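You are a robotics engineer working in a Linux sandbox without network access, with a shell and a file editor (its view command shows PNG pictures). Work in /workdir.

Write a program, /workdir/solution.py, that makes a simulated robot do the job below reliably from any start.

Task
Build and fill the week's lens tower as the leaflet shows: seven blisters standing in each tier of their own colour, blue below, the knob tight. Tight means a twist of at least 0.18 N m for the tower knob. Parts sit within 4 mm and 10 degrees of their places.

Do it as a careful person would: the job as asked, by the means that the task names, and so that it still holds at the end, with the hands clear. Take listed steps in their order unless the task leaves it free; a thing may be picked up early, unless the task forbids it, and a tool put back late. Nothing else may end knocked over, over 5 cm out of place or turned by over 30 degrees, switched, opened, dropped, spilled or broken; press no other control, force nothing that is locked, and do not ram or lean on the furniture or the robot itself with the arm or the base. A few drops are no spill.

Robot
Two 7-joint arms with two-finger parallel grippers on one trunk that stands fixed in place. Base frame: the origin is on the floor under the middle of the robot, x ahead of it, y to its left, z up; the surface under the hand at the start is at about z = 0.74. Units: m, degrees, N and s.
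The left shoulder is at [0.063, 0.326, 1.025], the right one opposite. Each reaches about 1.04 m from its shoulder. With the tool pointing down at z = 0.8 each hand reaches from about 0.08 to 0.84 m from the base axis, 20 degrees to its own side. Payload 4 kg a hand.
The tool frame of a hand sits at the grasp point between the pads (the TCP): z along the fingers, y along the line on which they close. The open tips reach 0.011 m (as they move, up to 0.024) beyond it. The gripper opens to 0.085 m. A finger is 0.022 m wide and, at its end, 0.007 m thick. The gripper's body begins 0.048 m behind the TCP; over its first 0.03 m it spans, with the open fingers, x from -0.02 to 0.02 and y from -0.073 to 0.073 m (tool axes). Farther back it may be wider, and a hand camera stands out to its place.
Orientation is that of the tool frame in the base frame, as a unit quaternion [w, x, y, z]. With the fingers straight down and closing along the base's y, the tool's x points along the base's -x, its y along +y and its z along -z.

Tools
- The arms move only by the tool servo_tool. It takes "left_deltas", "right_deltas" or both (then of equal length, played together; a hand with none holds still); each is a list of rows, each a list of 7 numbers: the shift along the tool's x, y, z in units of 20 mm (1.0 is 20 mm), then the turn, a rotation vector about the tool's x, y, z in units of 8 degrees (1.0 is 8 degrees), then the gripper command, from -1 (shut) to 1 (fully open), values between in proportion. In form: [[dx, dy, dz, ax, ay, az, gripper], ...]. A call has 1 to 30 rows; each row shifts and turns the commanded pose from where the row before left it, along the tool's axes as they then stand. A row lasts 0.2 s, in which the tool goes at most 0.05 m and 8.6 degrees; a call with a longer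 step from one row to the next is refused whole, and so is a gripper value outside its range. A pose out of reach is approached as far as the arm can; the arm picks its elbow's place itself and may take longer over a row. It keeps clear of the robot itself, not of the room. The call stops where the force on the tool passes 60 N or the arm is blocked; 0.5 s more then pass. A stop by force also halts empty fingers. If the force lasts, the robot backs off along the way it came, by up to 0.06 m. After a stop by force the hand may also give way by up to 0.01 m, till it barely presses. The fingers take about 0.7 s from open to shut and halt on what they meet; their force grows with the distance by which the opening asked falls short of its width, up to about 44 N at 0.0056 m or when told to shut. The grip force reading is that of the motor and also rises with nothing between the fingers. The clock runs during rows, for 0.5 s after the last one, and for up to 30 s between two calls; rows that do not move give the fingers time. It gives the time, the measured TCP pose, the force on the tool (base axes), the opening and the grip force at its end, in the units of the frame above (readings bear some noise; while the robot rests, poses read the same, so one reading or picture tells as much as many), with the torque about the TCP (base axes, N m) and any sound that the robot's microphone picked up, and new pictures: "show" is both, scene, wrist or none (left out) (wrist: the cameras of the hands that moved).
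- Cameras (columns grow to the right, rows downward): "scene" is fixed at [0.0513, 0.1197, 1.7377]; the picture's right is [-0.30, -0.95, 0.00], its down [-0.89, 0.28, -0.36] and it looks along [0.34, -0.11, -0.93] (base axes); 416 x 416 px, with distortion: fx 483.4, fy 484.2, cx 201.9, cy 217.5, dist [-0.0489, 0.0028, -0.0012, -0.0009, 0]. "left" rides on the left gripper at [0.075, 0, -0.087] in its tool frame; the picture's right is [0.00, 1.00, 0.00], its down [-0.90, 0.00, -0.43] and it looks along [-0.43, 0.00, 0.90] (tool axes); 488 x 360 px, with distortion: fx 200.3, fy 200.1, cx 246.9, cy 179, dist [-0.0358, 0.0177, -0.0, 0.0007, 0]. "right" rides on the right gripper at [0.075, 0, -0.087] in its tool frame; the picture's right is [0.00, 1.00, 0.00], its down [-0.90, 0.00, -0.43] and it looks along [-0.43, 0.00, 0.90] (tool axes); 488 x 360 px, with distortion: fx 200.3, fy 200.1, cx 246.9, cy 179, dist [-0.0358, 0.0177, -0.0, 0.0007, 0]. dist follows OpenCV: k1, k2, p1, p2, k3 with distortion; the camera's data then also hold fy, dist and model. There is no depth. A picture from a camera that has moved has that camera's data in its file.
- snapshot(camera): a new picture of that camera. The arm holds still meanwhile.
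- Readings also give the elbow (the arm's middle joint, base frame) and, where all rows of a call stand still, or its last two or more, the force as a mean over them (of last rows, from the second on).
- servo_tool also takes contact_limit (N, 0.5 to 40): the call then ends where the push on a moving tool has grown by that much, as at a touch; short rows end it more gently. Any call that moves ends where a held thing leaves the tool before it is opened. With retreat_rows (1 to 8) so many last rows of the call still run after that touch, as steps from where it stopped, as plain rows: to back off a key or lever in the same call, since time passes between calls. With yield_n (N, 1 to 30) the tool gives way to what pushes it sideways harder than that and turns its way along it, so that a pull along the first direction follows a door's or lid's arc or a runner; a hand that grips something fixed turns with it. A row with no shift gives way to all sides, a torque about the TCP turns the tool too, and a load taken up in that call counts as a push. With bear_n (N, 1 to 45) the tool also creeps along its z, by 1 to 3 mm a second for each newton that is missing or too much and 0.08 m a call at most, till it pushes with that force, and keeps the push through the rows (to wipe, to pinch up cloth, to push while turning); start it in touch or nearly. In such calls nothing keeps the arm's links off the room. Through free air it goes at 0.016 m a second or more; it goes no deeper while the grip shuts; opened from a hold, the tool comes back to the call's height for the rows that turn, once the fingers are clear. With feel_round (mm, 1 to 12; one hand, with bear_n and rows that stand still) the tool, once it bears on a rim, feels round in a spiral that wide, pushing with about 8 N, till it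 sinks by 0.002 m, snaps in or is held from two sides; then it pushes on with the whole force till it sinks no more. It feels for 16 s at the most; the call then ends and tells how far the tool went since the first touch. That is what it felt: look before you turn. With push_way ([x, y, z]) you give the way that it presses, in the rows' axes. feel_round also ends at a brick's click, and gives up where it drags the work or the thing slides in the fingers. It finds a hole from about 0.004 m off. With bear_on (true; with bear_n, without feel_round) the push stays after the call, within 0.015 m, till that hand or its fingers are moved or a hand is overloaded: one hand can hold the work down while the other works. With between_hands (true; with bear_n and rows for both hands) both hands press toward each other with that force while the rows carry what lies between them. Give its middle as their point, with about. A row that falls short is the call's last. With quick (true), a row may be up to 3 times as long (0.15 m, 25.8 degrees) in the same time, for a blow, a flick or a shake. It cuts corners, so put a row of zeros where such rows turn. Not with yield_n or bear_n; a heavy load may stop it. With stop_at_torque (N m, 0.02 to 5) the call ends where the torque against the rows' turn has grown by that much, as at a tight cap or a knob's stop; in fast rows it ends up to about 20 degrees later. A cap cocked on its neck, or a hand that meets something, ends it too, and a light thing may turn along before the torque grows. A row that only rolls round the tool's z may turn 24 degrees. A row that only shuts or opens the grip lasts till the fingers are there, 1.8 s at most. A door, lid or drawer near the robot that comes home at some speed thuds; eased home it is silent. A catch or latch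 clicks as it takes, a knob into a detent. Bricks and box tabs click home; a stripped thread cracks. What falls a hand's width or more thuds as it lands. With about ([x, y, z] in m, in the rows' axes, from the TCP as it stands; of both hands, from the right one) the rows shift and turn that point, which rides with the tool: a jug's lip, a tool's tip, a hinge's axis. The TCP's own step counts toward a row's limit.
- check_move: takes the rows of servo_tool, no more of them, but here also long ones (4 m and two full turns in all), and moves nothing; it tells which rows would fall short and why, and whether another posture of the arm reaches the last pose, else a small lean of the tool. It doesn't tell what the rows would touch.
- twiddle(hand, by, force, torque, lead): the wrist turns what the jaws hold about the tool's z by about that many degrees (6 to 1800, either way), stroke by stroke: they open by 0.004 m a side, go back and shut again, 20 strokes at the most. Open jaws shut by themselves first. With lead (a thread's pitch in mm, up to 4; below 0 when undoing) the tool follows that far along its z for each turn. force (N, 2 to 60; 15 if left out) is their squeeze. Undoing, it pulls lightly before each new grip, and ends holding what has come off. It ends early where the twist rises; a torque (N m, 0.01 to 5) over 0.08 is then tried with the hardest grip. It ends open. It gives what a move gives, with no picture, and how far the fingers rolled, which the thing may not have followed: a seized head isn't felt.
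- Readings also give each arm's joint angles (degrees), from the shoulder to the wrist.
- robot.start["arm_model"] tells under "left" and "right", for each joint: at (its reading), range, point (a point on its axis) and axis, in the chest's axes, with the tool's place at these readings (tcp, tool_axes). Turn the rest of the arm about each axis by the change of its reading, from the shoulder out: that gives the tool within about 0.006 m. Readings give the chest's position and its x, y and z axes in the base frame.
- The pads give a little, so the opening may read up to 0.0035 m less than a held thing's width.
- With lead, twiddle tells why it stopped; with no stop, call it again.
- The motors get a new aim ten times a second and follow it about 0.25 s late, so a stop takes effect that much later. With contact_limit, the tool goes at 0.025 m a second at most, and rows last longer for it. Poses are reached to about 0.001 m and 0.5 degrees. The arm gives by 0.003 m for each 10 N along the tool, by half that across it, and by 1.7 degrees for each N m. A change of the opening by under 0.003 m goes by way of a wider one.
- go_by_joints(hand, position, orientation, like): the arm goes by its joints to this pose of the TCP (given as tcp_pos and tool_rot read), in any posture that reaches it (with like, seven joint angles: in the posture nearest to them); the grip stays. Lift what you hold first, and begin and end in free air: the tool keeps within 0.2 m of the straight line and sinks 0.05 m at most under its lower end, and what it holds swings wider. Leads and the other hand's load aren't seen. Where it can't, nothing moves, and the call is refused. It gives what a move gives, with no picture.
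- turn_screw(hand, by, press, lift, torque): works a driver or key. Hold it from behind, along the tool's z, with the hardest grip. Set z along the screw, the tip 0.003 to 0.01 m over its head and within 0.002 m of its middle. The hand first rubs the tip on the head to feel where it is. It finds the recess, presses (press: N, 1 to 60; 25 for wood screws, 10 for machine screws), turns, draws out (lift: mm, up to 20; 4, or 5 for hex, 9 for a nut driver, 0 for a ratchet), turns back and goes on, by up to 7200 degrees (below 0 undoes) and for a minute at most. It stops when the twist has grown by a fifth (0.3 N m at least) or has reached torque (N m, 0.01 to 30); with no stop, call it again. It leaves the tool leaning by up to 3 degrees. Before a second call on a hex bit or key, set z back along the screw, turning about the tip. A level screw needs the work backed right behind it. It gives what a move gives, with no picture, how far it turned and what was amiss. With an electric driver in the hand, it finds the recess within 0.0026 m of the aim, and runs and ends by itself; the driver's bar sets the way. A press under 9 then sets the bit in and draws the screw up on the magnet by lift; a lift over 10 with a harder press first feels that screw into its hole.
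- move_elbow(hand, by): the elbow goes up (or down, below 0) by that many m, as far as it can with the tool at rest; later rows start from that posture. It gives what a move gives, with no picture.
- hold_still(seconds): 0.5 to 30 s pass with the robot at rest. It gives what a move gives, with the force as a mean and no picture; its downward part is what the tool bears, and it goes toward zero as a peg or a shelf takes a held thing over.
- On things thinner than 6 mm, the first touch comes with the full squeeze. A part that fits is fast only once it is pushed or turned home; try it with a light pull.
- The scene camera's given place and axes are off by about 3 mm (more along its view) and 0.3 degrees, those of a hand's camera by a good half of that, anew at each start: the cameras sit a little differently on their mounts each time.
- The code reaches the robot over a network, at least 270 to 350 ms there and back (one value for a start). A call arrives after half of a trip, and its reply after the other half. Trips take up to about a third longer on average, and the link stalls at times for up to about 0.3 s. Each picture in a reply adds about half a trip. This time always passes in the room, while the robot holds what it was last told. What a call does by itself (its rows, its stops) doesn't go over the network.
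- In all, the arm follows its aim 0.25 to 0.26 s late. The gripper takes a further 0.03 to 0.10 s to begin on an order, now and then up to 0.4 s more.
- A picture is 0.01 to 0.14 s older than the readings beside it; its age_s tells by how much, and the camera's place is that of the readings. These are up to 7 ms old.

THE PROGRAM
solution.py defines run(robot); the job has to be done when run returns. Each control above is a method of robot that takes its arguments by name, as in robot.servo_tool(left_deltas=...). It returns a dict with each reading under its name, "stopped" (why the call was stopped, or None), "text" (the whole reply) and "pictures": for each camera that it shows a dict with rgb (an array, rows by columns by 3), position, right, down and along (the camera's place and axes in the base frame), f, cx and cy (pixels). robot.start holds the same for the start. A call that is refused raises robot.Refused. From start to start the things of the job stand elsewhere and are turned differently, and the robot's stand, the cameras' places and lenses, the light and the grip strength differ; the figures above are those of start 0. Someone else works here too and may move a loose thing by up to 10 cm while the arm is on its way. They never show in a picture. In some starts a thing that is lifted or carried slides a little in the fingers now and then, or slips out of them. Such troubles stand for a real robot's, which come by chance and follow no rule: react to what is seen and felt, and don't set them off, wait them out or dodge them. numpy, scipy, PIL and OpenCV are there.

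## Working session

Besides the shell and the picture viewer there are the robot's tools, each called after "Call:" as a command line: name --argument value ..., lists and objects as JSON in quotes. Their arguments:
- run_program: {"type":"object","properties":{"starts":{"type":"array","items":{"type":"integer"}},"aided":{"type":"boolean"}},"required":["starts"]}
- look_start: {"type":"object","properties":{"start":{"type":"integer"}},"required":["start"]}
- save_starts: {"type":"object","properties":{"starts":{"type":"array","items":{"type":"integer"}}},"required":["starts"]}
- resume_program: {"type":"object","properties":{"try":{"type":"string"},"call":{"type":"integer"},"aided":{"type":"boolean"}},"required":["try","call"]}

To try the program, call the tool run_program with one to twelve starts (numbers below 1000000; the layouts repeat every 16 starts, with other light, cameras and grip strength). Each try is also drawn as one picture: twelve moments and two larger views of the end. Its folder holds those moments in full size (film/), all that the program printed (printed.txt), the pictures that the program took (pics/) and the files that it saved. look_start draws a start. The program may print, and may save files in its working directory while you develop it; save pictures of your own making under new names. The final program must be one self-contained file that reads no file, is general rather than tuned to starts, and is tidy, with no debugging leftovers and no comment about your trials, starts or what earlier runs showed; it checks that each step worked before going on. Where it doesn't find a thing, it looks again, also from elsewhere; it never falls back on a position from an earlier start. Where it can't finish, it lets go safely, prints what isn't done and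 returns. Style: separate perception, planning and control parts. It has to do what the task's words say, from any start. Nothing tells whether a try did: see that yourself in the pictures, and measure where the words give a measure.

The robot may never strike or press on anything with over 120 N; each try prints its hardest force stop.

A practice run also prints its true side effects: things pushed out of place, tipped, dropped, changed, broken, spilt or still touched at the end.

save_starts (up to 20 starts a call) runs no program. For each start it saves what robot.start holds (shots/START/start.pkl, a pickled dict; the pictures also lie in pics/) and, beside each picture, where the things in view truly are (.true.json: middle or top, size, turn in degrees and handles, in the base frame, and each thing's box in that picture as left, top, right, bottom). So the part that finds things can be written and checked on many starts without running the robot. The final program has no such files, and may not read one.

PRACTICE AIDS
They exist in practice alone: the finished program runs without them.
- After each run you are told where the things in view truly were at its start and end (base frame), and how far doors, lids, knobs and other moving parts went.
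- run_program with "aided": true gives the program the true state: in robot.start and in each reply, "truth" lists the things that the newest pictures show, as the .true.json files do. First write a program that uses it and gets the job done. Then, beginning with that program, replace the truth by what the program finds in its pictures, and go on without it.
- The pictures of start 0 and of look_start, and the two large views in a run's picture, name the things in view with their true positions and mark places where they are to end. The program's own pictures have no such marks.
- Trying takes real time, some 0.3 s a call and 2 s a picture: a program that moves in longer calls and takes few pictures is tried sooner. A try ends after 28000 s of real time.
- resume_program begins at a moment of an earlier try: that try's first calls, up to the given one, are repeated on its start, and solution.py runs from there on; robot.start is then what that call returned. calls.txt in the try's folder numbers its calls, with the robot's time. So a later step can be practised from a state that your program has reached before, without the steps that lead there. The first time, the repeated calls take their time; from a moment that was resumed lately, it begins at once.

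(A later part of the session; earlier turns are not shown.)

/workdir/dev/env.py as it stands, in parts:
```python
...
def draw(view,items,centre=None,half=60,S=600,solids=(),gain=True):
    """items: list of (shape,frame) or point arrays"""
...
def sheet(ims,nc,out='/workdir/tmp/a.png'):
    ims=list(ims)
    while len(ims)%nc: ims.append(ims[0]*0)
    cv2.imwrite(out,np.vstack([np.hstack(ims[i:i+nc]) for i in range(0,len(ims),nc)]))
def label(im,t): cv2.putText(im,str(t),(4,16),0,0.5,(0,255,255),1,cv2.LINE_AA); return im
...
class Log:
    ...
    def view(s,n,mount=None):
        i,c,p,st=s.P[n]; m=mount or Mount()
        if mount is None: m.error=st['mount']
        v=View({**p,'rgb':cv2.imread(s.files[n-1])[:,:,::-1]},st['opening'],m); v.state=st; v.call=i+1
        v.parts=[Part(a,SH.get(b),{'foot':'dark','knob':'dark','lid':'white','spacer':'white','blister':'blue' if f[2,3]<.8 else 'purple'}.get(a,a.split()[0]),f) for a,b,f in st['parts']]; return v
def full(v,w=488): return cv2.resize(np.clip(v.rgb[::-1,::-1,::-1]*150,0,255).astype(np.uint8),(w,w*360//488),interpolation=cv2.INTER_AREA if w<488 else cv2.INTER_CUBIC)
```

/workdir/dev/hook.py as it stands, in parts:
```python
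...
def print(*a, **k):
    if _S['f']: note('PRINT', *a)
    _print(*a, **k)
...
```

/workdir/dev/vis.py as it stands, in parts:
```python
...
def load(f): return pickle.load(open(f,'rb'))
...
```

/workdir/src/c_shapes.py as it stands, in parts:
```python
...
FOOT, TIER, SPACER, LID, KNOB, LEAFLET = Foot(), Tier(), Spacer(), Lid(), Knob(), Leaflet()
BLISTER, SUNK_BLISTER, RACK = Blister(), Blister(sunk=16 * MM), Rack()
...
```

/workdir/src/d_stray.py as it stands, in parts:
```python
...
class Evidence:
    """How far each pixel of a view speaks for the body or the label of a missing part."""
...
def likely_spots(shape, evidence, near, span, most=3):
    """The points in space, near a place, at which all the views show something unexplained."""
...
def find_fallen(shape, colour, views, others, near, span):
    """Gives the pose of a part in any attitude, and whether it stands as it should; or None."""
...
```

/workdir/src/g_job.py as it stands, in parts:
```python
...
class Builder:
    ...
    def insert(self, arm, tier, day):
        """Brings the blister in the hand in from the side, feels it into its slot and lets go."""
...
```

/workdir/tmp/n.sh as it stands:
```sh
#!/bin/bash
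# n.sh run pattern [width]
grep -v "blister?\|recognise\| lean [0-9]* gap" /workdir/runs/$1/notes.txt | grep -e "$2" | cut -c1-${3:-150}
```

```bash
cd /workdir; tmp/n.sh 024_start2 "" 170 | awk -F'[ []' '$2>=100 && $2<=150'; grep "blister?" runs/024_start2/notes.txt | head -20; cat runs/024_start2/printed.txt | head; ls runs/024_start2
```

```text
[106 205 p26 w6] mount left [-2.3  0.8  0.3] [-0.1  0.1  0. ] [0.9 1.  1.  1. ] (531.9 -0.2 764.0 y-25.5 t0.0)
[109 212 p27 w6] tower blue tier share 0.97 n 188 moved [-0.1  0.5] 0.1 
[112 218 p28 w6] refit blister share 0.94 [0.5 0.8 0. ] (436.2 114.3 752.0 y1.3 t0.0)
[112 218 p28 w6] grip blue blister left rank 0 w 2 lean 8 (438.1 111.6 808.1 y-178.7 t172.0)
[115 222 p28 w6] closed 2.2 [0.6 1.6 0.8] [ 0.1 -0.2  1.3]
[119 229 p29 w7]    TRUE hold blue blister [-0.6 -0.2  0.6] z 833 {'yaw': -25.0, 'tilt': 0}
[119 229 p29 w7] tower foot share 0.88 n 57 moved [-0.1 -1.1] -0.0 load
[126 241 p29 w7] insert 0 False [-0.8 -1.2  0.3] F [0.6 0.3 0.7]
[131 246 p30 w7] tower blue tier share 0.94 n 165 moved [-0.3 -0.3] -0.1 
[131 246 p30 w7] label 0 [0.96, -0.03]
[134 253 p31 w7] refit blister share 0.95 [0.4 0.4 0. ] (436.1 166.2 752.0 y0.7 t0.0)
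[134 253 p31 w7] grip blue blister left rank 0 w 2 lean 8 (438.0 163.4 808.1 y-179.3 t172.0)
[138 259 p31 w7] closed 2.5 [0.3 0.1 0.3] [ 1.1 -0.7  0.3]
[139 259 p31 w7] DROP blue blister row 4
[141 266 p31 w7] PRINT the blue blister slipped out of the left hand
[147 279 p32 w8] tower blue tier share 0.94 n 143 moved [-1.1  0.9] 0.2 
[30 44 p8 w1] blister? purple score 0.62 share 0.87 (435.2 -116.0 752.0 y180.0 t0.0)
[30 44 p8 w1] blister? purple score 0.61 share 0.89 (435.6 -167.8 752.0 y179.4 t0.0)
[30 44 p8 w1] blister? purple score 0.50 share 0.71 (437.0 -219.4 752.0 y-179.5 t0.0)
[30 44 p8 w1] blister? purple score 0.50 share 0.71 (437.0 -219.4 752.0 y-179.5 t0.0)
[30 44 p8 w1] blister? purple score 0.54 share 0.91 (355.5 -142.2 752.0 y-178.5 t0.0)
[30 44 p8 w1] blister? purple score 0.52 share 0.88 (354.8 -193.7 752.0 y-176.9 t0.0)
[30 44 p8 w1] blister? purple score 0.47 share 0.45 (355.7 -241.8 752.0 y1.8 t0.0)
[30 44 p8 w1] blister? purple score 0.46 share 0.58 (354.4 -243.1 752.0 y11.3 t0.0)
[30 44 p8 w1] blister? purple score 0.47 share 0.45 (355.5 -241.7 752.0 y2.3 t0.0)
[30 44 p8 w1] blister? purple score 0.45 share 0.57 (354.5 -243.2 752.0 y11.3 t0.0)
[30 44 p8 w1] blister? purple score 0.49 share 0.71 (437.0 -219.4 752.0 y-179.5 t0.0)
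[30 44 p8 w1] blister? purple score 0.49 share 0.71 (437.0 -219.4 752.0 y-179.5 t0.0)
[30 44 p8 w1] blister? purple score 0.57 share 0.78 (435.9 -272.1 752.0 y178.0 t0.0)
[30 44 p8 w1] blister? purple score 0.50 share 0.62 (441.1 -218.0 752.0 y0.3 t0.0)
[30 44 p8 w1] blister? purple score 0.49 share 0.75 (436.8 -219.4 752.0 y-179.4 t0.0)
[33 54 p9 w2] blister? purple score 0.64 share 0.87 (435.0 -116.2 752.0 y-179.3 t0.0)
[33 54 p9 w2] blister? purple score 0.63 share 0.90 (435.4 -167.6 752.0 y-179.9 t0.0)
[33 54 p9 w2] blister? purple score 0.52 share 0.80 (435.6 -219.4 752.0 y-179.6 t0.0)
[33 54 p9 w2] blister? purple score 0.57 share 0.78 (435.9 -272.1 752.0 y178.0 t0.0)
[33 54 p9 w2] blister? purple score 0.60 share 0.86 (355.6 -142.1 752.0 y-179.7 t0.0)
the blue blister slipped out of the left hand
the blue blister is nowhere to be seen
the blue blister slipped out of the left hand
the blue blister is nowhere to be seen
 call
    if _S['n'] > _CAP[0] or _tm.time() - _T0 > _CAP[1]: raise RuntimeError('dev cap')
                                                        ^^^^^^^^^^^^^^^^^^^^^^^^^^^^^
RuntimeError: dev cap

calls.txt
film
film.png
log.pkl
notes.txt
pics
printed.txt
solution.py
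```

```bash
cd /workdir; cat > dev/cases.py <<'E'
# collects the searches of earlier runs with the true place of the lost part
import re,glob,pickle,os,numpy as np
C=[]
for d in sorted(glob.glob('/workdir/runs/0*')):
    if int(os.path.basename(d)[:3])<16 or not os.path.exists(d+'/notes.txt') or not os.path.exists(d+'/log.pkl'): continue
    T=[]
    for l in open(d+'/notes.txt'):
        m=re.match(r'\[(\d+) \d+ p(\d+).*TRUE lies \[(.*?)\] yaw (\S+) tilt (\S+)',l)
        if m: T.append((np.array(m[3].split(),float)/1e3,m[4],m[5]))
        m=re.match(r'\[(\d+) \d+ p(\d+).*\] find again (.*?) \[(.*?)\] (\d) (.*)',l)
        if m:
            C.append(dict(run=os.path.basename(d),call=int(m[1]),pic=int(m[2]),name=m[3],spot=np.array(m[4].split(),float)/1e3,n=int(m[5]),res=m[6],truth=T)); T=[]
pickle.dump(C,open('/workdir/tmp/cases.pkl','wb'))
print(len(C))
for i,c in enumerate(C):
    near=[t for t in c['truth'] if np.hypot(*(t[0]-c['spot'])[:2])<0.13]
    if near and c['res']=='None': print(i,c['run'],c['pic'],c['name'],np.round(c['spot']*1e3),[(np.round(t[0]*1e3),t[2]) for t in near])
E
python dev/cases.py
```

```text
692
512 024_start15 37 blue blister [558.  59. 763.] [(array([562.,  74., 771.]), '0')]
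513 024_start15 40 blue blister [558.  59. 763.] [(array([562.,  74., 771.]), '0')]
514 024_start15 43 blue blister [520. 140. 763.] [(array([562.,  74., 771.]), '0')]
530 024_start15 100 blue blister [520. 140. 763.] [(array([562.,  74., 771.]), '0')]
536 024_start15 134 blue blister [558.  59. 763.] [(array([562.,  74., 771.]), '0')]
537 024_start15 137 blue blister [558.  59. 763.] [(array([562.,  74., 771.]), '0')]
538 024_start15 140 blue blister [520. 140. 763.] [(array([562.,  74., 771.]), '0')]
550 024_start15 173 blue blister [558.  59. 763.] [(array([562.,  74., 771.]), '0')]
555 024_start2 47 blue blister [520. 140. 763.] [(array([435., 167., 775.]), '0')]
557 024_start2 53 blue blister [415. 206. 763.] [(array([435., 167., 775.]), '0')]
571 024_start2 111 blue blister [520. 140. 763.] [(array([435., 167., 775.]), '0')]
575 024_start2 122 blue blister [330. 140. 763.] [(array([435., 167., 775.]), '0')]
585 024_start2 149 blue blister [520. 140. 763.] [(array([435., 167., 775.]), '0')]
589 024_start2 160 blue blister [330. 140. 763.] [(array([435., 167., 775.]), '0')]
625 024_start5 37 blue blister [563.   8. 798.] [(array([549.,  -6., 796.]), '74')]
626 024_start5 39 blue blister [563.   8. 798.] [(array([549.,  -6., 796.]), '74')]
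639 024_start5 82 blue blister [427. 218. 763.] [(array([426., 219., 775.]), '0')]
640 024_start5 85 blue blister [427. 218. 763.] [(array([426., 219., 775.]), '0')]
641 024_start5 88 blue blister [520. 140. 763.] [(array([426., 219., 775.]), '0')]
642 024_start5 91 blue blister [330. 140. 763.] [(array([426., 219., 775.]), '0')]
644 024_start5 97 blue blister [434. 222. 763.] [(array([426., 219., 775.]), '0')]
661 024_start6 96 spacer [ 529. -158.  763.] [(array([ 553., -181.,  763.]), '90')]
662 024_start6 99 spacer [ 529. -158.  763.] [(array([ 553., -181.,  763.]), '90')]
663 024_start6 102 spacer [ 520. -140.  763.] [(array([ 553., -181.,  763.]), '90')]
675 024_start7 32 blue blister [556.  12. 763.] [(array([563.,  31., 771.]), '0')]
676 024_start7 35 blue blister [556.  12. 763.] [(array([563.,  31., 771.]), '0')]
677 024_start7 38 blue blister [520. 140. 763.] [(array([563.,  31., 771.]), '0')]
680 024_start7 47 blue blister [551.  26. 763.] [(array([563.,  31., 771.]), '0')]
```

```bash
cd /workdir; cat > tmp/q1.py <<'E'
import sys; sys.path.insert(0,'/workdir/dev')
from env import *
C=pickle.load(open('/workdir/tmp/cases.pkl','rb'))
ims=[]
for i in map(int,sys.argv[1:]):
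    c=C[i]; L=Log(c['run']); t=min(c['truth'],key=lambda t:np.linalg.norm(t[0]-c['spot']))
    for n in range(c['pic']-c['n']+1,c['pic']+1):
        v=L.view(n); ims.append(label(draw(v,[t[0]],t[0],half=75,S=330),f'{i} {c["run"]} p{n}'))
    while len(ims)%3: ims.append(ims[0]*0)
sheet(ims,3)
E
python tmp/q1.py 512 675 625 661 639
```

```text
(no output)
```

View /workdir/tmp/a.png

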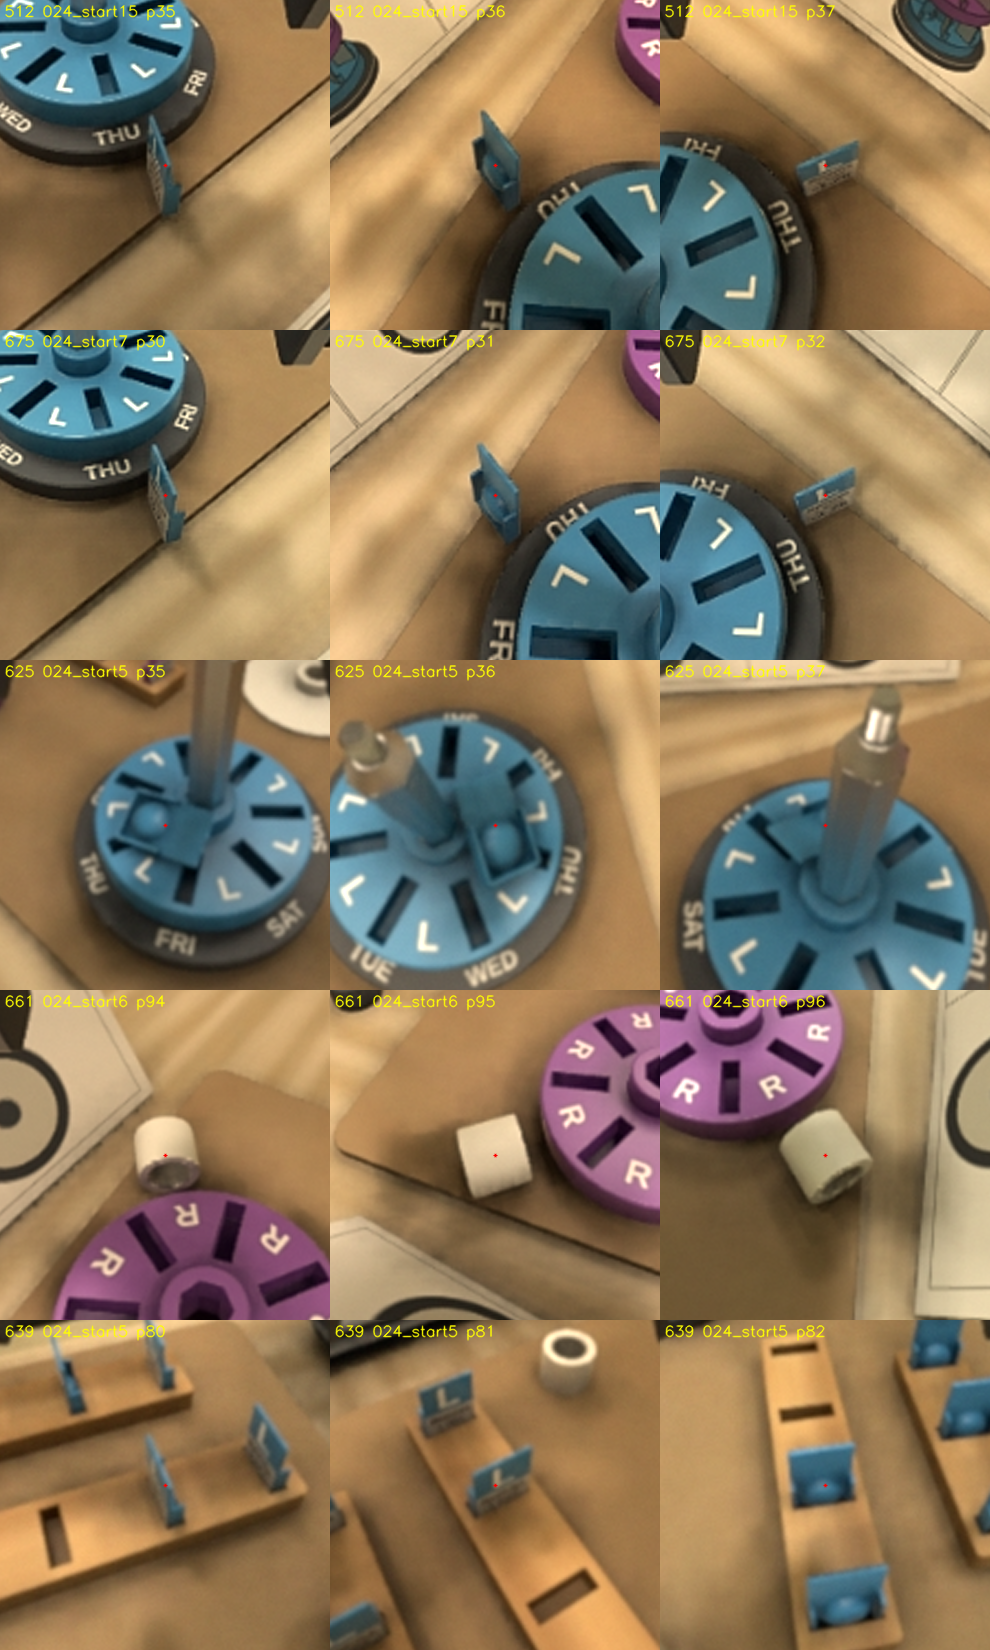

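```bash
cd /workdir; cat > tmp/q2.py <<'E'
import sys; sys.path.insert(0,'/workdir/dev')
from env import *
C=pickle.load(open('/workdir/tmp/cases.pkl','rb'))
ims=[]
for i in map(int,sys.argv[1:]):
    c=C[i]; L=Log(c['run']); t=min(c['truth'],key=lambda t:np.linalg.norm(t[0]-c['spot']))
    V=[L.view(n) for n in range(c['pic']-c['n']+1,c['pic']+1)]
    nm=c['name'].split(); shape={'blister':BLISTER,'tier':TIER,'spacer':SPACER,'lid':LID,'knob':KNOB}[nm[-1]]; col=nm[0] if len(nm)>1 else 'dark' if shape is KNOB else 'white'
    others=V[-1].parts
    E=[Evidence(v,col,others) for v in V]
    print(i,t,[s*1e3 for s in likely_spots(shape,E,c['spot'],0.13)])
    print(find_fallen(shape,col,V,others,c['spot'],0.13))
    for v,e in zip(V,E):
        im=np.clip(v.rgb[:,:,::-1]*90,0,255); im[...,2]+=e.hint*200; im[...,1]+=np.maximum(e.sharp[...,2],0)*100
        ims.append(cv2.resize(np.clip(im,0,255).astype(np.uint8)[::-1,::-1],(366,270)))
sheet(ims,3)
E
python tmp/q2.py 512 675 661 639
```

```text
512 (array([0.56, 0.07, 0.77]), '-26.0', '0') [array([657.9,  76.5, 771. ]), array([667.1,  94.9, 748. ]), array([653.3 ,  67.3 , 799.75])]
[0 0 p0 w0] fallen? 0.52 share 0.05 (667.1 126.4 781.4 y-67.0 t114.2) (664.6 125.6 781.0 y-64.3 t114.7)
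[0 0 p0 w0] fallen? 0.52 share 0.06 (667.5 126.5 780.0 y-68.8 t112.3) (665.0 126.0 779.8 y-66.5 t112.4)
[0 0 p0 w0] fallen? 0.52 share 0.09 (672.6 122.6 789.2 y-64.3 t120.3) (672.8 123.0 788.8 y-65.4 t118.7)
None
675 (array([0.56, 0.03, 0.77]), '-23.0', '0') [array([674.5,  97.7, 771. ]), array([559.5 ,  33.3 , 776.75]), array([683.7, 116.1, 748. ])]
[0 0 p0 w0] fallen? 0.44 share 0.27 (676.1 53.8 756.0 y-58.3 t77.0) (675.0 54.3 755.9 y-54.9 t72.1)
[0 0 p0 w0] fallen? 0.20 share 0.07 (594.2 31.5 747.1 y-2.0 t88.8) (596.5 30.4 747.9 y-16.7 t92.4)
[0 0 p0 w0] fallen? 0.43 share 0.08 (684.1 149.1 788.2 y-51.5 t129.4) (683.8 147.9 787.5 y-51.7 t129.3)
None
661 (array([ 0.55, -0.18,  0.76]), '39.0', '90') [array([515.48, -55.84, 904.82]), array([ 625.64, -141.52,  824.5 ]), array([ 647.06, -166.  ,  759.47])]
[0 0 p0 w0] fallen? 0.07 share 0.29 (507.8 -49.1 906.7 y-179.5 t50.2) (509.1 -49.1 904.8 y-179.0 t51.5)
[0 0 p0 w0] fallen? 0.27 share 0.17 (642.2 -113.4 841.2 y-19.4 t53.4) (641.7 -113.4 841.2 y-19.1 t53.6)
[0 0 p0 w1] fallen? 0.21 share 0.00 (657.8 -165.0 762.6 y60.4 t7.8) (657.8 -165.0 762.6 y60.4 t7.8)
None
639 (array([0.43, 0.22, 0.78]), '0.0', '0') [array([430.1, 216.9, 782.5]), array([439.3 , 285.9 , 891.75]), array([434.7, 267.5, 863. ])]
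[0 0 p0 w1] fallen? 0.22 share 0.55 (425.1 217.7 766.7 y-1.9 t14.0) (427.2 217.6 763.0 y-0.4 t10.0)
[0 0 p0 w1] fallen? 0.40 share 0.14 (454.6 288.2 836.2 y6.3 t25.7) (454.5 287.5 834.0 y2.0 t26.2)
[0 0 p0 w1] fallen? 0.39 share 0.04 (475.9 295.4 848.2 y4.8 t85.3) (474.7 295.8 848.5 y4.4 t83.6)
None
```

View /workdir/tmp/a.png

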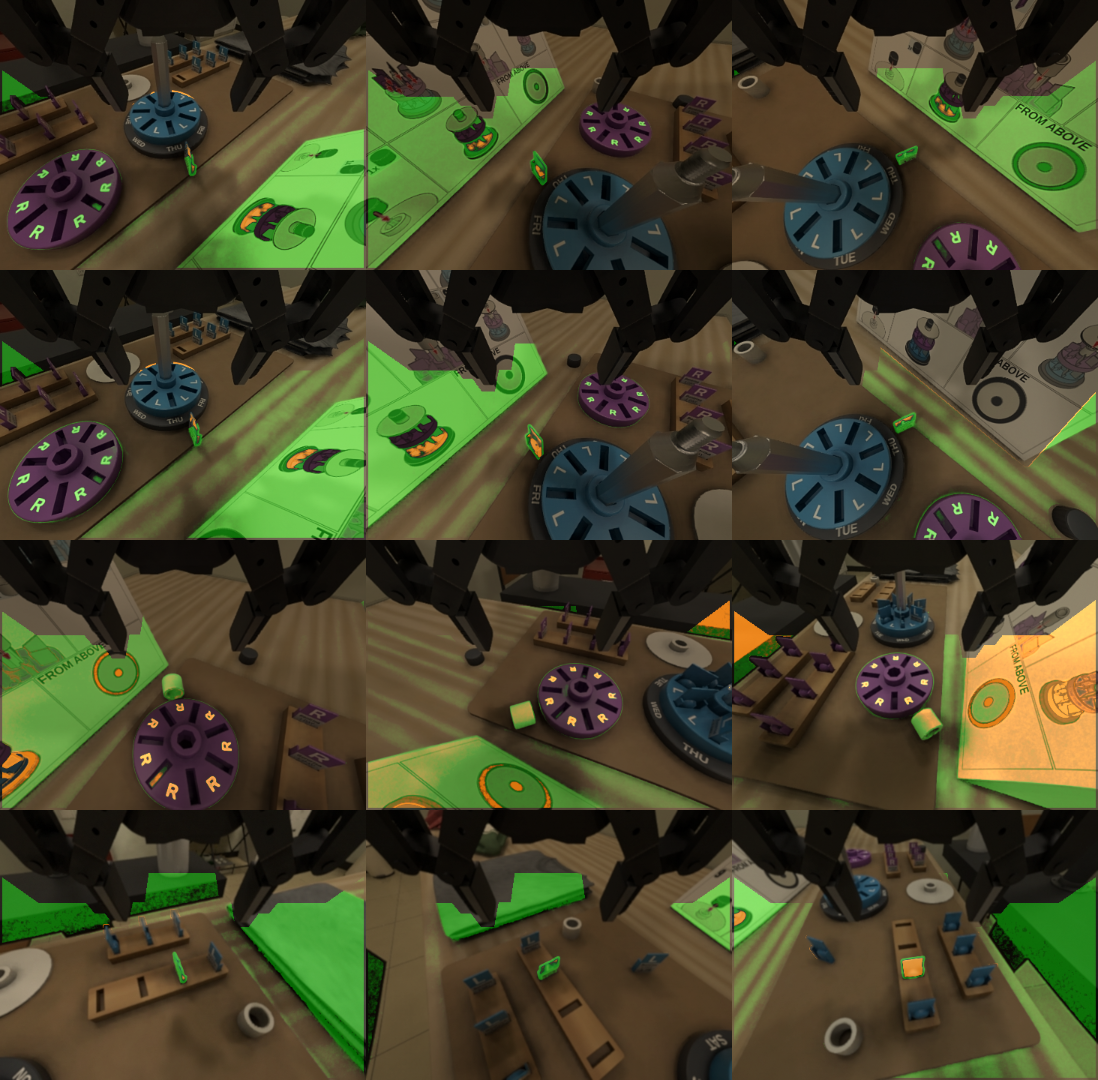

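```bash
cd /workdir; tmp/n.sh 024_start10 "DROP\|PRINT\|find again\|TRUE lies\|put down\|touched\|closed\|grip\|refit" 160 | awk -F'[ []' '$2>=348 && $2<=530'; echo; tmp/n.sh 024_start13 "DROP\|PRINT\|find again\|TRUE lies\|put down\|touched\|closed\|grip\|refit\|fallen\|standing" 160 | awk -F'[ []' '$2>=133 && $2<=186'; grep -h "stopped" runs/024_start12/notes.txt | head; echo;  tmp/n.sh 024_start7 "" 160 | awk -F'[ []' '$2>=380'|cut -c1-200 | head -30
```

```text
[348 704 p67 w19] DROP blue blister row 4
[350 711 p67 w19] PRINT the blue blister slipped out of the left hand
[365 740 p71 w20]    TRUE lies [380. 219. 779.] yaw 0.0 tilt 16 err None
[365 740 p71 w20] find again blue blister [389.7   4.7 763. ] 3 None
[374 755 p74 w21]    TRUE lies [380. 219. 779.] yaw 0.0 tilt 16 err None
[374 755 p74 w21] find again blue blister [389.7   4.7 763. ] 3 None
[385 777 p77 w21]    TRUE lies [380. 219. 779.] yaw 0.0 tilt 16 err [-0.1 -0.2  1.9]
[385 777 p77 w21] find again blue blister [330. 140. 763.] 3 ('(373.9 217.1 758.8 y1.0 t15.6)', False)
[394 795 p80 w22]    TRUE lies [380. 219. 779.] yaw 0.0 tilt 16 err [-0.4 -0.8  1.8]
[394 795 p80 w22] find again blue blister [379.9 218.8 763. ] 3 ('(373.7 215.3 758.7 y1.0 t16.6)', False)
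[398 808 p80 w22] grip blue blister right rank 1 w 2 lean 20 (383.9 219.9 815.0 y1.0 t171.2)
[402 817 p80 w22] closed 2.4 [0.3 2.3 0.1] [-0.   0.1  0.1]
[407 827 p80 w22] put down blue blister True (480.0 220.0 748.0 y-30.0 t0.0) True [ 0.2 -0.7  1.2] [-1.1 -0.5  0.7]
[413 832 p81 w22] refit blister share 1.00 [ 1.7 -1.4  0. ] (481.7 218.6 748.0 y-30.8 t0.0)
[413 832 p81 w22] grip blue blister right rank 1 w 2 lean 20 (476.2 218.6 805.1 y-30.8 t160.0)
[418 840 p81 w23] closed 2.3 [ 0.1 -0.3 -0.2] [-0.4  0.2 -0. ]
[423 850 p81 w23] put down blue blister True (480.0 220.0 748.0 y-30.0 t0.0) True [-2.3 -0.  -0.2] [-0.3 -0.2  0.8]
[429 856 p82 w23] refit blister share 1.00 [-2.8  0.1  0. ] (477.2 220.1 748.0 y-30.5 t0.0)
[429 856 p82 w23] grip blue blister right rank 1 w 2 lean 20 (471.8 220.1 805.1 y-30.5 t160.0)
[436 865 p82 w23] closed 2.3 [ 0.  -0.4  0.1] [ 0.5 -0.3  0.6]
[441 875 p82 w23] put down blue blister True (480.0 220.0 748.0 y-30.0 t0.0) True [ 1.  -0.6  0. ] [ 1.   0.3 -0.2]
[447 880 p83 w24] refit blister share 1.00 [ 1.5 -1.   0. ] (481.5 219.0 748.0 y-30.6 t0.0)
[447 880 p83 w24] grip blue blister right rank 1 w 2 lean 20 (476.1 219.0 805.1 y-30.6 t160.0)
[450 885 p83 w24] closed 2.2 [ 0.3 -0.7  0. ] [0.5 0.2 0.7]
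[455 895 p83 w24] put down blue blister True (480.0 220.0 748.0 y-30.0 t0.0) False [ 0.8 -0.5 -0.2] [ 0.4 -0.4  2.5]
[461 900 p84 w24] refit blister share 1.00 [ 0.8 -0.7  0. ] (480.8 219.3 748.0 y-30.7 t0.0)
[461 900 p84 w24] grip blue blister right rank 1 w 2 lean 20 (475.4 219.3 805.1 y-30.7 t160.0)
[464 906 p84 w24] closed 2.4 [-0.6 -0.4  0.5] [-0.8 -0.2 -0.2]
[469 916 p84 w25] put down blue blister True (480.0 220.0 748.0 y-30.0 t0.0) True [-1.4  1.3 -0.1] [-0.6  1.4 -0.1]
[475 921 p85 w25] refit blister share 1.00 [-2.3  2.2  0. ] (477.7 222.2 748.0 y-30.9 t0.0)
[475 921 p85 w25] grip blue blister right rank 1 w 2 lean 20 (472.2 222.2 805.1 y-30.9 t160.0)
[479 927 p85 w25] closed 2.6 [ 0.6 -0.1 -0.5] [-0.2  0.   0.4]
[484 937 p85 w25] put down blue blister True (480.0 220.0 748.0 y-30.0 t0.0) True [-0.6 -0.4  0.2] [0.1 0.8 1.2]
[490 942 p86 w25] refit blister share 0.99 [-0.5 -1.1 -0. ] (479.5 218.9 748.0 y-31.3 t0.0)
[490 942 p86 w25] grip blue blister right rank 1 w 2 lean 20 (474.1 218.9 805.1 y-31.3 t160.0)
[494 949 p86 w25] closed 2.3 [-0.5 -0.8  0.4] [ 0.3 -0.8  0.9]
[499 959 p86 w26] put down blue blister True (480.0 220.0 748.0 y-30.0 t0.0) True [-1.1 -0.  -0.9] [-0.2 -0.4  0.3]
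[505 964 p87 w26] refit blister share 0.97 [-1.6  0.4 -0. ] (478.4 220.4 748.0 y-30.6 t0.0)
[505 964 p87 w26] grip blue blister right rank 1 w 2 lean 20 (472.9 220.4 805.1 y-30.6 t160.0)
[510 972 p87 w26] closed 2.5 [ 0.4  0.5 -0.3] [-0.4 -0.4 -0.8]
[515 981 p87 w26] put down blue blister True (480.0 220.0 748.0 y-30.0 t0.0) True [-1.7  0.3 -0.2] [0.3 0.7 0. ]
[517 984 p87 w26] PRINT the blue blister could not be picked up
[526 1003 p89 w27] refit blister share 1.00 [-0.4 -0.2  0. ] (374.5 268.2 752.0 y0.8 t0.0)
[526 1003 p89 w27] grip blue blister left rank 0 w 2 lean 8 (376.4 265.5 808.1 y-179.2 t172.0)
[530 1009 p89 w27] closed 2.3 [ 0.1 -0.8  0.4] [ 0.3 -0.2  0.6]

[133 246 p32 w7] DROP blue blister row 5
[133 250 p32 w7] PRINT the blue blister slipped out of the left hand
[146 271 p36 w8] fallen? 0.70 share 0.04 (688.4 216.1 784.2 y-62.3 t115.0) (688.1 215.9 783.6 y-59.7 t117.0)
[146 271 p36 w8]    TRUE lies [557. 141. 771.] yaw -13.0 tilt 0 err [121.7  56.7   3.5]
[146 271 p36 w8] find again blue blister [573.2 133.7 763. ] 3 ('(688.4 216.1 784.2 y-62.3 t115.0)', False)
[155 293 p39 w9] fallen? 0.56 share 0.83 (555.2 139.1 747.3 y-13.8 t4.5) (556.6 141.8 749.3 y-11.9 t0.3)
[155 293 p39 w9] standing? 0.74 (556.8 142.0 748.0 y-11.6 t0.0)
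[155 293 p39 w9]    TRUE lies [557. 141. 771.] yaw -13.0 tilt 0 err [-0.2  1.   0. ]
[155 293 p39 w9] find again blue blister [678.7 197.7 763. ] 3 ('(556.8 142.0 748.0 y-11.6 t0.0)', True)
[158 302 p40 w9] refit blister share 0.97 [-0.   0.1  0. ] (556.7 142.1 748.0 y-11.8 t0.0)
[158 302 p40 w9] grip blue blister left rank 0 w 2 lean 8 (558.0 139.0 804.1 y168.2 t172.0)
[161 307 p40 w9] closed 2.2 [-0.1  0.4  0.1] [ 0.4 -0.2 -0.4]
[180 335 p43 w10] refit blister share 0.92 [-0.2 -0.2  0. ] (425.6 217.9 752.0 y0.0 t0.0)
[180 335 p43 w10] grip blue blister left rank 0 w 2 lean 8 (427.4 215.1 808.1 y-180.0 t172.0)
[184 341 p43 w10] closed 2.4 [ 0.1 -0.1 -0.3] [-0.1  0.2 -0.4]
[86 174 p23 w5] servo_tool stopped stopped in row 1 (left hand): the force on the tool passed its limit at 60 N (the readings are from after the stop); the commanded pose is now the measured one [0.5377, 0.1753, 0.8207] [0.3598, -0.4597, 1.0589]
[158 311 p40 w9] servo_tool stopped stopped in row 6 (left hand): the held thing left the tool; the commanded pose is now the measured one [0.429, 0.1615, 0.8721] [0.3592, -0.4564, 1.0632]
[704 1373 p148 w37] servo_tool stopped stopped in row 1 (right hand): the held thing left the tool; the commanded pose is now the measured one [0.3601, 0.46, 1.0603] [0.5089, 0.1721, 0.869]

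[382 787 p90 w20] put down blue blister True (510.0 205.0 748.0 y-60.0 t0.0) True [-0.2  0.6  0.8] [-1.3  0.8  0.7]
[387 796 p91 w21] refit blister share 1.00 [ 0.   0.6 -0. ] (510.0 205.6 748.0 y-59.4 t0.0)
[387 796 p91 w21] grip blue blister left rank 0 w 2 lean 8 (508.5 202.5 804.1 y120.6 t172.0)
[390 801 p91 w21] closed 2.2 [ 0.1 -0.4  0.3] [-0.2  1.3 -0.1]
[392 803 p91 w21] check left hand would fall short: row 8, 9, 10, 11, 12 (row 8: joint 6, 7 at its end (1 is at the shoulder); short by 0.004 m and 1.0 degrees;
[393 803 p91 w21] check left hand would fall short: row 8, 9, 10, 11, 12, 13, 14, 15, 16, 17, 18, 19, 20, 21 (row 8: joint 6, 7 at its end (1 is at the shoulder
[393 803 p91 w21] no way left 0 (407.6 -22.8 857.9 y51.8 t172.0)
[394 803 p91 w21] check left hand would fall short: row 6, 7, 8, 9, 10, 11, 12, 13, 14, 15 (row 6: joint 6, 7 at its end (1 is at the shoulder); short by 0.004 
[395 803 p91 w21] check left hand would fall short: row 8, 9, 10, 11, 12, 13, 14, 15, 16, 17, 18, 19, 20, 21 (row 8: joint 6, 7 at its end (1 is at the shoulder
[395 803 p91 w21] no way left 1 (441.7 20.4 890.9 y51.8 t172.0)
[397 808 p91 w21] REFUSED go_by_joints it found no way there; nothing moved
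[397 808 p91 w21] PRINT Stopped: it found no way there; nothing moved. Not done: the blue blisters, the first spacer, the purple tier, the purple blisters, the 
[401 816 p91 w21] put down blue blister True (510.0 205.0 748.0 y-60.0 t0.0) True [ 0.  -0.4  0.2] [0.6 0.3 1. ]
[405 821 p91 w21] check left hand would fall short: row 3, 4, 5, 6, 7, 8 (row 3: joint 6, 7 at its end (1 is at the shoulder); short by 0.022 m and 3.0 degrees;
[405 821 p91 w21] no way left 0 (360.0 460.0 1060.0 y75.0 t180.0)
[409 837 p91 w21] end cpu 163
```

```bash
cd /workdir; for d in runs/0{1[2-9],2[0-3]}_*; do [ -f $d/notes.txt ] && ! grep -q DROP $d/notes.txt && grep -H "left the" $d/notes.txt | cut -c1-170; done; sed -n 60,185p src/a_geometry.py
```

```text
runs/012_start7/notes.txt:[281 351 p76] servo_tool stopped stopped in row 5 (left hand): the held thing left the tool; the commanded pose is now the measured one [0.4346,
runs/021_start4/notes.txt:[120 244 p30] servo_tool stopped stopped in row 7 (left hand): the held thing left the tool; the commanded pose is now the measured one [0.557, 
runs/022_start8/notes.txt:[358 606 p62] servo_tool stopped stopped in row 13 (right hand): the held thing left the tool; the commanded pose is now the measured one [0.358
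runs/022_start8/notes.txt:[421 720 p73] servo_tool stopped stopped in row 6 (right hand): the held thing left the tool; the commanded pose is now the measured one [0.3581
runs/022_start8/notes.txt:[568 978 p95] servo_tool stopped stopped in row 11 (right hand): the held thing left the tool; the commanded pose is now the measured one [0.361
runs/023_start8/notes.txt:[348 610 p62 w15] servo_tool stopped stopped in row 1 (right hand): the held thing left the tool; the commanded pose is now the measured one [0.
runs/023_start9/notes.txt:[166 290 p36 w6] servo_tool stopped stopped in row 14 (left hand): the held thing left the tool; the commanded pose is now the measured one [0.3

def carry(matrix, points):
    return np.asarray(points, float) @ matrix[:3, :3].T + matrix[:3, 3]


def place(matrix):
    return matrix[:3, 3].copy()


def heading(matrix):
    """The turn about the vertical, read from the y axis."""
    return np.degrees(np.arctan2(-matrix[0, 1], matrix[1, 1]))


def tilt(matrix):
    return np.degrees(np.arccos(np.clip(matrix[2, 2], -1, 1)))


def upright(position, yaw=0.0):
    return pose(position) @ turn('z', yaw)


def wrap(degrees, period=360.0):
    return (degrees + period / 2) % period - period / 2


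def unit(vectors):
    vectors = np.asarray(vectors, float)
    return vectors / np.maximum(np.linalg.norm(vectors, axis=-1, keepdims=True), 1e-12)


def soft(values, low, high):
    """A ramp from 0 at `low` to 1 at `high`."""
    return np.clip((values - low) / (high - low), 0, 1)


def apart(a, b):
    """Level distance between two poses."""
    return float(np.hypot(*(a[:2, 3] - b[:2, 3])))


def spokes(count):
    """Level directions, evenly spread."""
    angle = (np.arange(count) + 0.5) * 2 * np.pi / count
    return np.c_[np.cos(angle), np.sin(angle), np.zeros(count)]


class Box:
    def __init__(self, frame, low, high):
        self.back, self.low, self.high = inverse(frame), np.array(low, float), np.array(high, float)

    def corners(self):
        return carry(inverse(self.back), list(product(*zip(self.low, self.high))))

    def skin(self, spacing):
        """Points that tile the surface, with their normals times their areas."""
        size, points, normals = self.high - self.low, [], []
        counts = np.maximum(np.round(size / spacing), 1).astype(int)
        ticks = [low + (np.arange(n) + 0.5) / n * side for low, side, n in zip(self.low, size, counts)]
        for axis, (sense, end) in product(range(3), ((-1, self.low), (1, self.high))):
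            face = list(product(*ticks[:axis], [end[axis]], *ticks[axis + 1:]))
            points += face
            normals += [sense * np.eye(3)[axis] * size.prod() / size[axis] / len(face)] * len(face)
        return carry(inverse(self.back), points), np.array(normals) @ self.back[:3, :3]

    def distance(self, points):
        local = carry(self.back, points)
        beyond = np.maximum(self.low - local, local - self.high)
        return np.linalg.norm(np.maximum(beyond, 0), axis=-1) + np.minimum(beyond.max(-1), 0)

    def hides(self, eye, points):
        start = carry(self.back, eye)
        way = carry(self.back, points) - start
        way = np.where(np.abs(way) < 1e-12, 1e-12, way)
        a, b = (self.low - start) / way, (self.high - start) / way
        enter, leave = np.minimum(a, b).max(-1), np.maximum(a, b).min(-1)
        return (enter < leave) & (leave > 0) & (enter < 1)


class Cylinder:
    def __init__(self, frame, radius, low, high):
        self.back, self.radius, self.low, self.high = inverse(frame), radius, low, high

    def corners(self):
        return carry(inverse(self.back), np.vstack([spokes(24) * self.radius + UP * z for z in (self.low, self.high)]))

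    def skin(self, spacing):
        """Points that tile the surface, with their normals times their areas."""
        rings, levels = (max(1, round(size / spacing)) for size in (self.radius, self.high - self.low))
        points, normals = [], []
        for radius in (np.arange(rings) + 0.5) / rings * self.radius:
            around = spokes(int(np.ceil(2 * np.pi * radius / spacing)))
            for sense, z in ((-1, self.low), (1, self.high)):
                points.append(around * radius + UP * z)
                normals.append(0 * around + sense * UP * 2 * np.pi * radius * self.radius / rings / len(around))
        around, rise = spokes(int(np.ceil(2 * np.pi * self.radius / spacing))), (self.high - self.low) / levels
        for z in self.low + (np.arange(levels) + 0.5) * rise:
            points.append(around * self.radius + UP * z)
            normals.append(around * 2 * np.pi * self.radius * rise / len(around))
        return carry(inverse(self.back), np.vstack(points)), np.vstack(normals) @ self.back[:3, :3]

    def distance(self, points):
        local = carry(self.back, points)
        beyond = np.stack([np.hypot(local[..., 0], local[..., 1]) - self.radius,
                           np.maximum(self.low - local[..., 2], local[..., 2] - self.high)], -1)
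        return np.linalg.norm(np.maximum(beyond, 0), axis=-1) + np.minimum(beyond.max(-1), 0)

    def hides(self, eye, points):
        start = carry(self.back, eye)
        way = carry(self.back, points) - start
        way = np.where(np.abs(way) < 1e-12, 1e-12, way)
        square = (way[..., :2] ** 2).sum(-1)
        middle = -(way[..., :2] @ start[:2]) / square
        reach = middle ** 2 - (start[:2] @ start[:2] - self.radius ** 2) / square
        half = np.sqrt(np.maximum(reach, 0))
        a, b = (self.low - start[2]) / way[..., 2], (self.high - start[2]) / way[..., 2]
        enter = np.maximum(middle - half, np.minimum(a, b))
        leave = np.minimum(middle + half, np.maximum(a, b))
        return (reach > 0) & (enter < leave) & (leave > 0) & (enter < 1)


def finger_reach(opening):
    """How far the finger tips stand beyond the TCP: they swing on links 57 mm long."""
    swing = (opening / 2 - 5 * MM) / (57 * MM)
    return 24.5 * MM - 57 * MM * (1 - np.sqrt(1 - swing ** 2))
```

```bash
cd /workdir; tmp/n.sh 024_start12 "" 190 | awk -F'[ []' '$2>=58 && $2<=100'; tmp/n.sh 024_start12 "" 190 | awk -F'[ []' '$2>=690 && $2<=730' | head -30;  tmp/n.sh 024_start13 "" 190 | awk -F'[ []' '$2>=636 && $2<=690' | head -30; python - <<'E'
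import pickle,numpy as np
L=pickle.load(open('/workdir/runs/024_start7/log.pkl','rb'))
for i in (389,390,395,396,400,401,402,405,406,407): 
    e=L[i]; r=e.get('reply',{}); print(i+1,e['name'],r.get('left_joint angles'),r.get('left_tcp_pos'),e.get('refused'))
E
```

```text
[62 131 p18 w4] grip blue tier left rank 0 w 34 lean 34 (554.1 223.2 794.9 y-88.6 t146.0)
[68 141 p18 w4] closed 0.0 [0.1 1.  2.4] [ 0.1 -1.1  2.1]
[79 158 p21 w5]    TRUE lies [540. 183. 765.] yaw -61.0 tilt 0 err [-0.6 -0.7  0.1]
[79 158 p21 w5] find again blue tier [554.3 215.8 763. ] 3 ('(539.4 182.3 748.0 y2.9 t0.0)', True)
[85 171 p23 w5] grip blue tier left rank 0 w 34 lean 34 (535.9 175.4 794.9 y62.9 t146.0)
[86 174 p23 w5] servo_tool stopped stopped in row 1 (left hand): the force on the tool passed its limit at 60 N (the readings are from after the stop); the commanded pose is now the measured
[87 176 p23 w5] touched [-0.2 -1.4 13.3] [-0.9 -0.8  1.1]
[97 191 p26 w6]    TRUE lies [540. 183. 765.] yaw -61.0 tilt 0 err [-0.5 -0.6  0.1]
[97 191 p26 w6] find again blue tier [539.2 182.  763. ] 3 ('(539.5 182.4 748.0 y2.9 t0.0)', True)
[693 1355 p147 w36] put down blue blister True (510.0 175.0 748.0 y-60.0 t0.0) True [ 1.4 -0.6  0. ] [-0.5  0.5  1. ]
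[698 1364 p148 w37] refit blister share 1.00 [ 1.1 -0.2 -0. ] (511.1 174.8 748.0 y-59.0 t0.0)
[698 1364 p148 w37] grip blue blister right rank 0 w 2 lean 8 (509.7 171.7 804.1 y121.0 t172.0)
[702 1370 p148 w37] closed 2.3 [0.1 0.2 2.2] [ 0.3 -0.1  0.4]
[703 1372 p148 w37] PRINT the blue blister slipped out of the right hand
[704 1373 p148 w37] servo_tool stopped stopped in row 1 (right hand): the held thing left the tool; the commanded pose is now the measured one [0.3601, 0.46, 1.0603] [0.5089, 0.1721, 0.869]
[709 1384 p149 w37] tower blue tier share 0.86 n 69 moved [-0.5 -1.1] 0.4 
[718 1402 p152 w38] fallen? 0.38 share 0.74 (505.9 172.6 750.9 y-61.2 t7.9) (508.6 172.3 749.4 y-62.4 t1.7)
[718 1402 p152 w38] standing? 0.97 (509.5 172.4 748.0 y-59.7 t0.0)
[718 1402 p152 w38]    TRUE lies [510. 174. 771.] yaw -59.0 tilt 0 err [-0.5 -1.6  0. ]
[718 1402 p152 w38] find again blue blister [511.  174.5 763. ] 3 ('(509.5 172.4 748.0 y-59.7 t0.0)', True)
[721 1413 p153 w38] refit blister share 1.00 [-0.4  0.6  0. ] (509.1 173.0 748.0 y-58.3 t0.0)
[721 1413 p153 w38] grip blue blister left rank 0 w 2 lean 8 (507.7 169.9 804.1 y121.7 t172.0)
[726 1420 p153 w38] closed 2.4 [ 0.3  0.6 -0.1] [ 0.  -0.5  0.2]
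[730 1426 p154 w38]    TRUE hold blue blister [0.7 0.2 1.1] z 802 {'yaw': 29.0, 'tilt': 0}
[730 1426 p154 w38] tower foot share 0.88 n 32 moved [ 0.1 -0.5] -0.0 load
[636 1157 p119 w32] closed 2.4 [-0.7 -0.5  1.2] [-0.4  0.4 -0.8]
[639 1159 p119 w32] DROP purple blister row 8
[640 1163 p120 w32]    TRUE hold purple blister [-69.8  29.3 -32.2] z 860 {'yaw': 180.0, 'tilt': 0}
[640 1163 p120 w32] tower foot share 0.97 n 38 moved [-0.3 -0.1] 0.0 load
[641 1166 p120 w32] PRINT the purple blister slipped out of the right hand
[647 1179 p121 w33] tower purple tier share 1.00 n 99 moved [0.1 1. ] -0.2 
[656 1194 p124 w33] fallen? 0.66 share 0.72 (446.8 111.9 749.1 y129.9 t2.3) (447.1 110.9 748.7 y132.4 t0.5)
[656 1194 p124 w33] standing? 0.78 (447.1 110.9 748.0 y132.3 t0.0)
[656 1194 p124 w33] find again purple blister [463.3 125.7 763. ] 3 ('(447.1 110.9 748.0 y132.3 t0.0)', True)
[660 1208 p125 w34] refit blister share 0.49 [-1.8  2.2 -0. ] (445.3 113.2 748.0 y133.1 t0.0)
[669 1223 p128 w34] fallen? 0.64 share 0.66 (447.5 111.7 748.5 y130.4 t0.8) (447.1 110.9 749.1 y131.5 t0.4)
[669 1223 p128 w34] standing? 0.61 (447.1 111.1 748.0 y130.2 t0.0)
[669 1223 p128 w34] find again purple blister [447.1 110.9 763. ] 3 ('(447.1 111.1 748.0 y130.2 t0.0)', True)
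[673 1238 p129 w35] refit blister share 0.35 [-3.6  4.7 -0. ] (443.5 115.8 748.0 y-51.9 t0.0)
[682 1254 p132 w35] fallen? 0.64 share 0.66 (447.9 111.8 749.0 y130.9 t0.9) (447.2 110.9 749.0 y131.6 t0.5)
[682 1254 p132 w35] standing? 0.60 (447.2 111.2 748.0 y130.0 t0.0)
[682 1254 p132 w35] find again purple blister [447.1 111.1 763. ] 3 ('(447.2 111.2 748.0 y130.0 t0.0)', True)
[686 1269 p133 w36] refit blister share 0.45 [-4.9  7.7 -0. ] (442.2 118.9 748.0 y-47.5 t0.0)
390 servo_tool [-15.3, 63.3, -67.4, 92.7, -118.7, -76.4, 173.2] [0.511, 0.2026, 0.8032] None
391 servo_tool [-16.9, 59.3, -73.7, 89.4, -122.5, -84.2, 175.5] [0.5101, 0.2026, 0.8697] None
396 servo_tool [-15.3, 59.2, -98.4, 72.9, -118.7, -113.5, 175.3] [0.5108, 0.2013, 1.0295] None
397 go_by_joints None None it found no way there; nothing moved
401 servo_tool [-17.8, 77.4, -87.0, 92.6, -104.4, -94.3, 165.8] [0.5098, 0.201, 0.8034] None
402 servo_tool [-17.8, 77.4, -87.0, 92.6, -104.4, -94.3, 165.8] [0.5098, 0.201, 0.8034] None
403 servo_tool [-17.9, 72.6, -89.6, 90.2, -109.2, -97.4, 167.6] [0.5094, 0.201, 0.854] None
406 servo_tool [-15.2, 59.2, -98.4, 73.3, -118.8, -113.5, 175.5] [0.5089, 0.2006, 1.0287] None
407 go_by_joints [-29.8, 12.4, -48.1, 92.4, 9.2, 79.3, 160.7] [0.4206, 0.2697, 1.0707] None
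408 check_move None None None
```

```bash
cd /workdir; cat > tmp/q3.py <<'E'
import sys; sys.path.insert(0,'/workdir/dev')
from env import *
ims=[]
for a in sys.argv[1:]:
    r,n=a.split(':'); L=Log(r); ims.append(label(full(L.view(int(n))),a))
sheet(ims,2)
E
python tmp/q3.py 024_start12:23 024_start12:24 024_start13:125 024_start13:124; python - <<'E'
import pickle,numpy as np
L=pickle.load(open('/workdir/runs/024_start12/log.pkl','rb'))
for i in (83,84,85,86): 
    e=L[i]; r=e.get('reply',{}); print(i+1,e['name'],r.get('left_joint angles'),r.get('left_tcp_pos'),r.get('left_elbow'),r.get('left_ft_force'),r.get('left_wrist_torque'),r.get('left_opening'))
print([(a,np.round(f[:3,3]*1e3)) for a,b,f in L[84]['state']['parts'] if b not in('Rack',)])
E
tmp/n.sh 024_start10 "" 200 | awk -F'[ []' '$2>=407 && $2<=413'
```

```text
84 servo_tool [30.2, 44.6, -12.5, 93.4, 48.9, 62.7, 46.5] [0.5356, 0.1756, 0.8424] [0.3166, 0.1881, 1.3248] [-0.1, 0.0, 0.5] [0.02, 0.01, 0.01] 0.0506
85 snapshot None None None None None None
86 servo_tool [30.3, 46.6, -11.8, 94.1, 50.2, 59.9, 44.2] [0.5377, 0.1753, 0.8207] [0.3261, 0.1818, 1.314] [-0.3, 1.0, -0.1] [-0.06, 0.01, -0.03] 0.0506
87 servo_tool [30.5, 47.7, -11.4, 94.8, 51.0, 58.3, 43.0] [0.5363, 0.1747, 0.8077] [0.3283, 0.1731, 1.3079] [-0.9, -0.8, 1.1] [-0.13, -0.08, -0.14] 0.0506
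[('purple tier', array([ 546., -118.,  748.])), ('blue tier', array([539., 182., 748.])), ('purple blister', array([426., -65., 752.])), ('purple blister', array([ 426., -117.,  752.])), ('purple blister', array([ 426., -169.,  752.])), ('purple blister', array([ 427., -221.,  752.])), ('purple blister', array([346., -91., 752.])), ('purple blister', array([ 346., -143.,  752.])), ('purple blister', array([ 346., -195.,  752.])), ('blue blister', array([426., 164., 752.])), ('blue blister', array([426., 216., 752.])), ('blue blister', array([426., 267., 752.])), ('blue blister', array([426., 319., 752.])), ('blue blister', array([345., 190., 752.])), ('blue blister', array([347., 241., 752.])), ('blue blister', array([345., 294., 752.])), ('lid', array([356.,  49., 748.])), ('spacer', array([ 302., -219.,  748.])), ('spacer', array([304., 329., 748.])), ('knob', array([ 428., -311.,  740.])), ('leaflet', array([676.,  93., 744.])), ('foot', array([520.,  49., 748.]))]
[407 827 p80 w22] put down blue blister True (480.0 220.0 748.0 y-30.0 t0.0) True [ 0.2 -0.7  1.2] [-1.1 -0.5  0.7]
[410 830 p80 w22] check right hand would fall short: row 5, 6, 7, 8, 9, 10, 12, 14 (row 5: joint 4 at its end (1 is at the shoulder); short by 0.002 m and 4.0 degrees; another posture of the arm reach
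[410 830 p80 w22] no way right 0 (480.2 216.6 844.1 y150.0 t172.0)
[413 832 p81 w22] refit blister share 1.00 [ 1.7 -1.4  0. ] (481.7 218.6 748.0 y-30.8 t0.0)
[413 832 p81 w22] grip blue blister right rank 1 w 2 lean 20 (476.2 218.6 805.1 y-30.8 t160.0)
```

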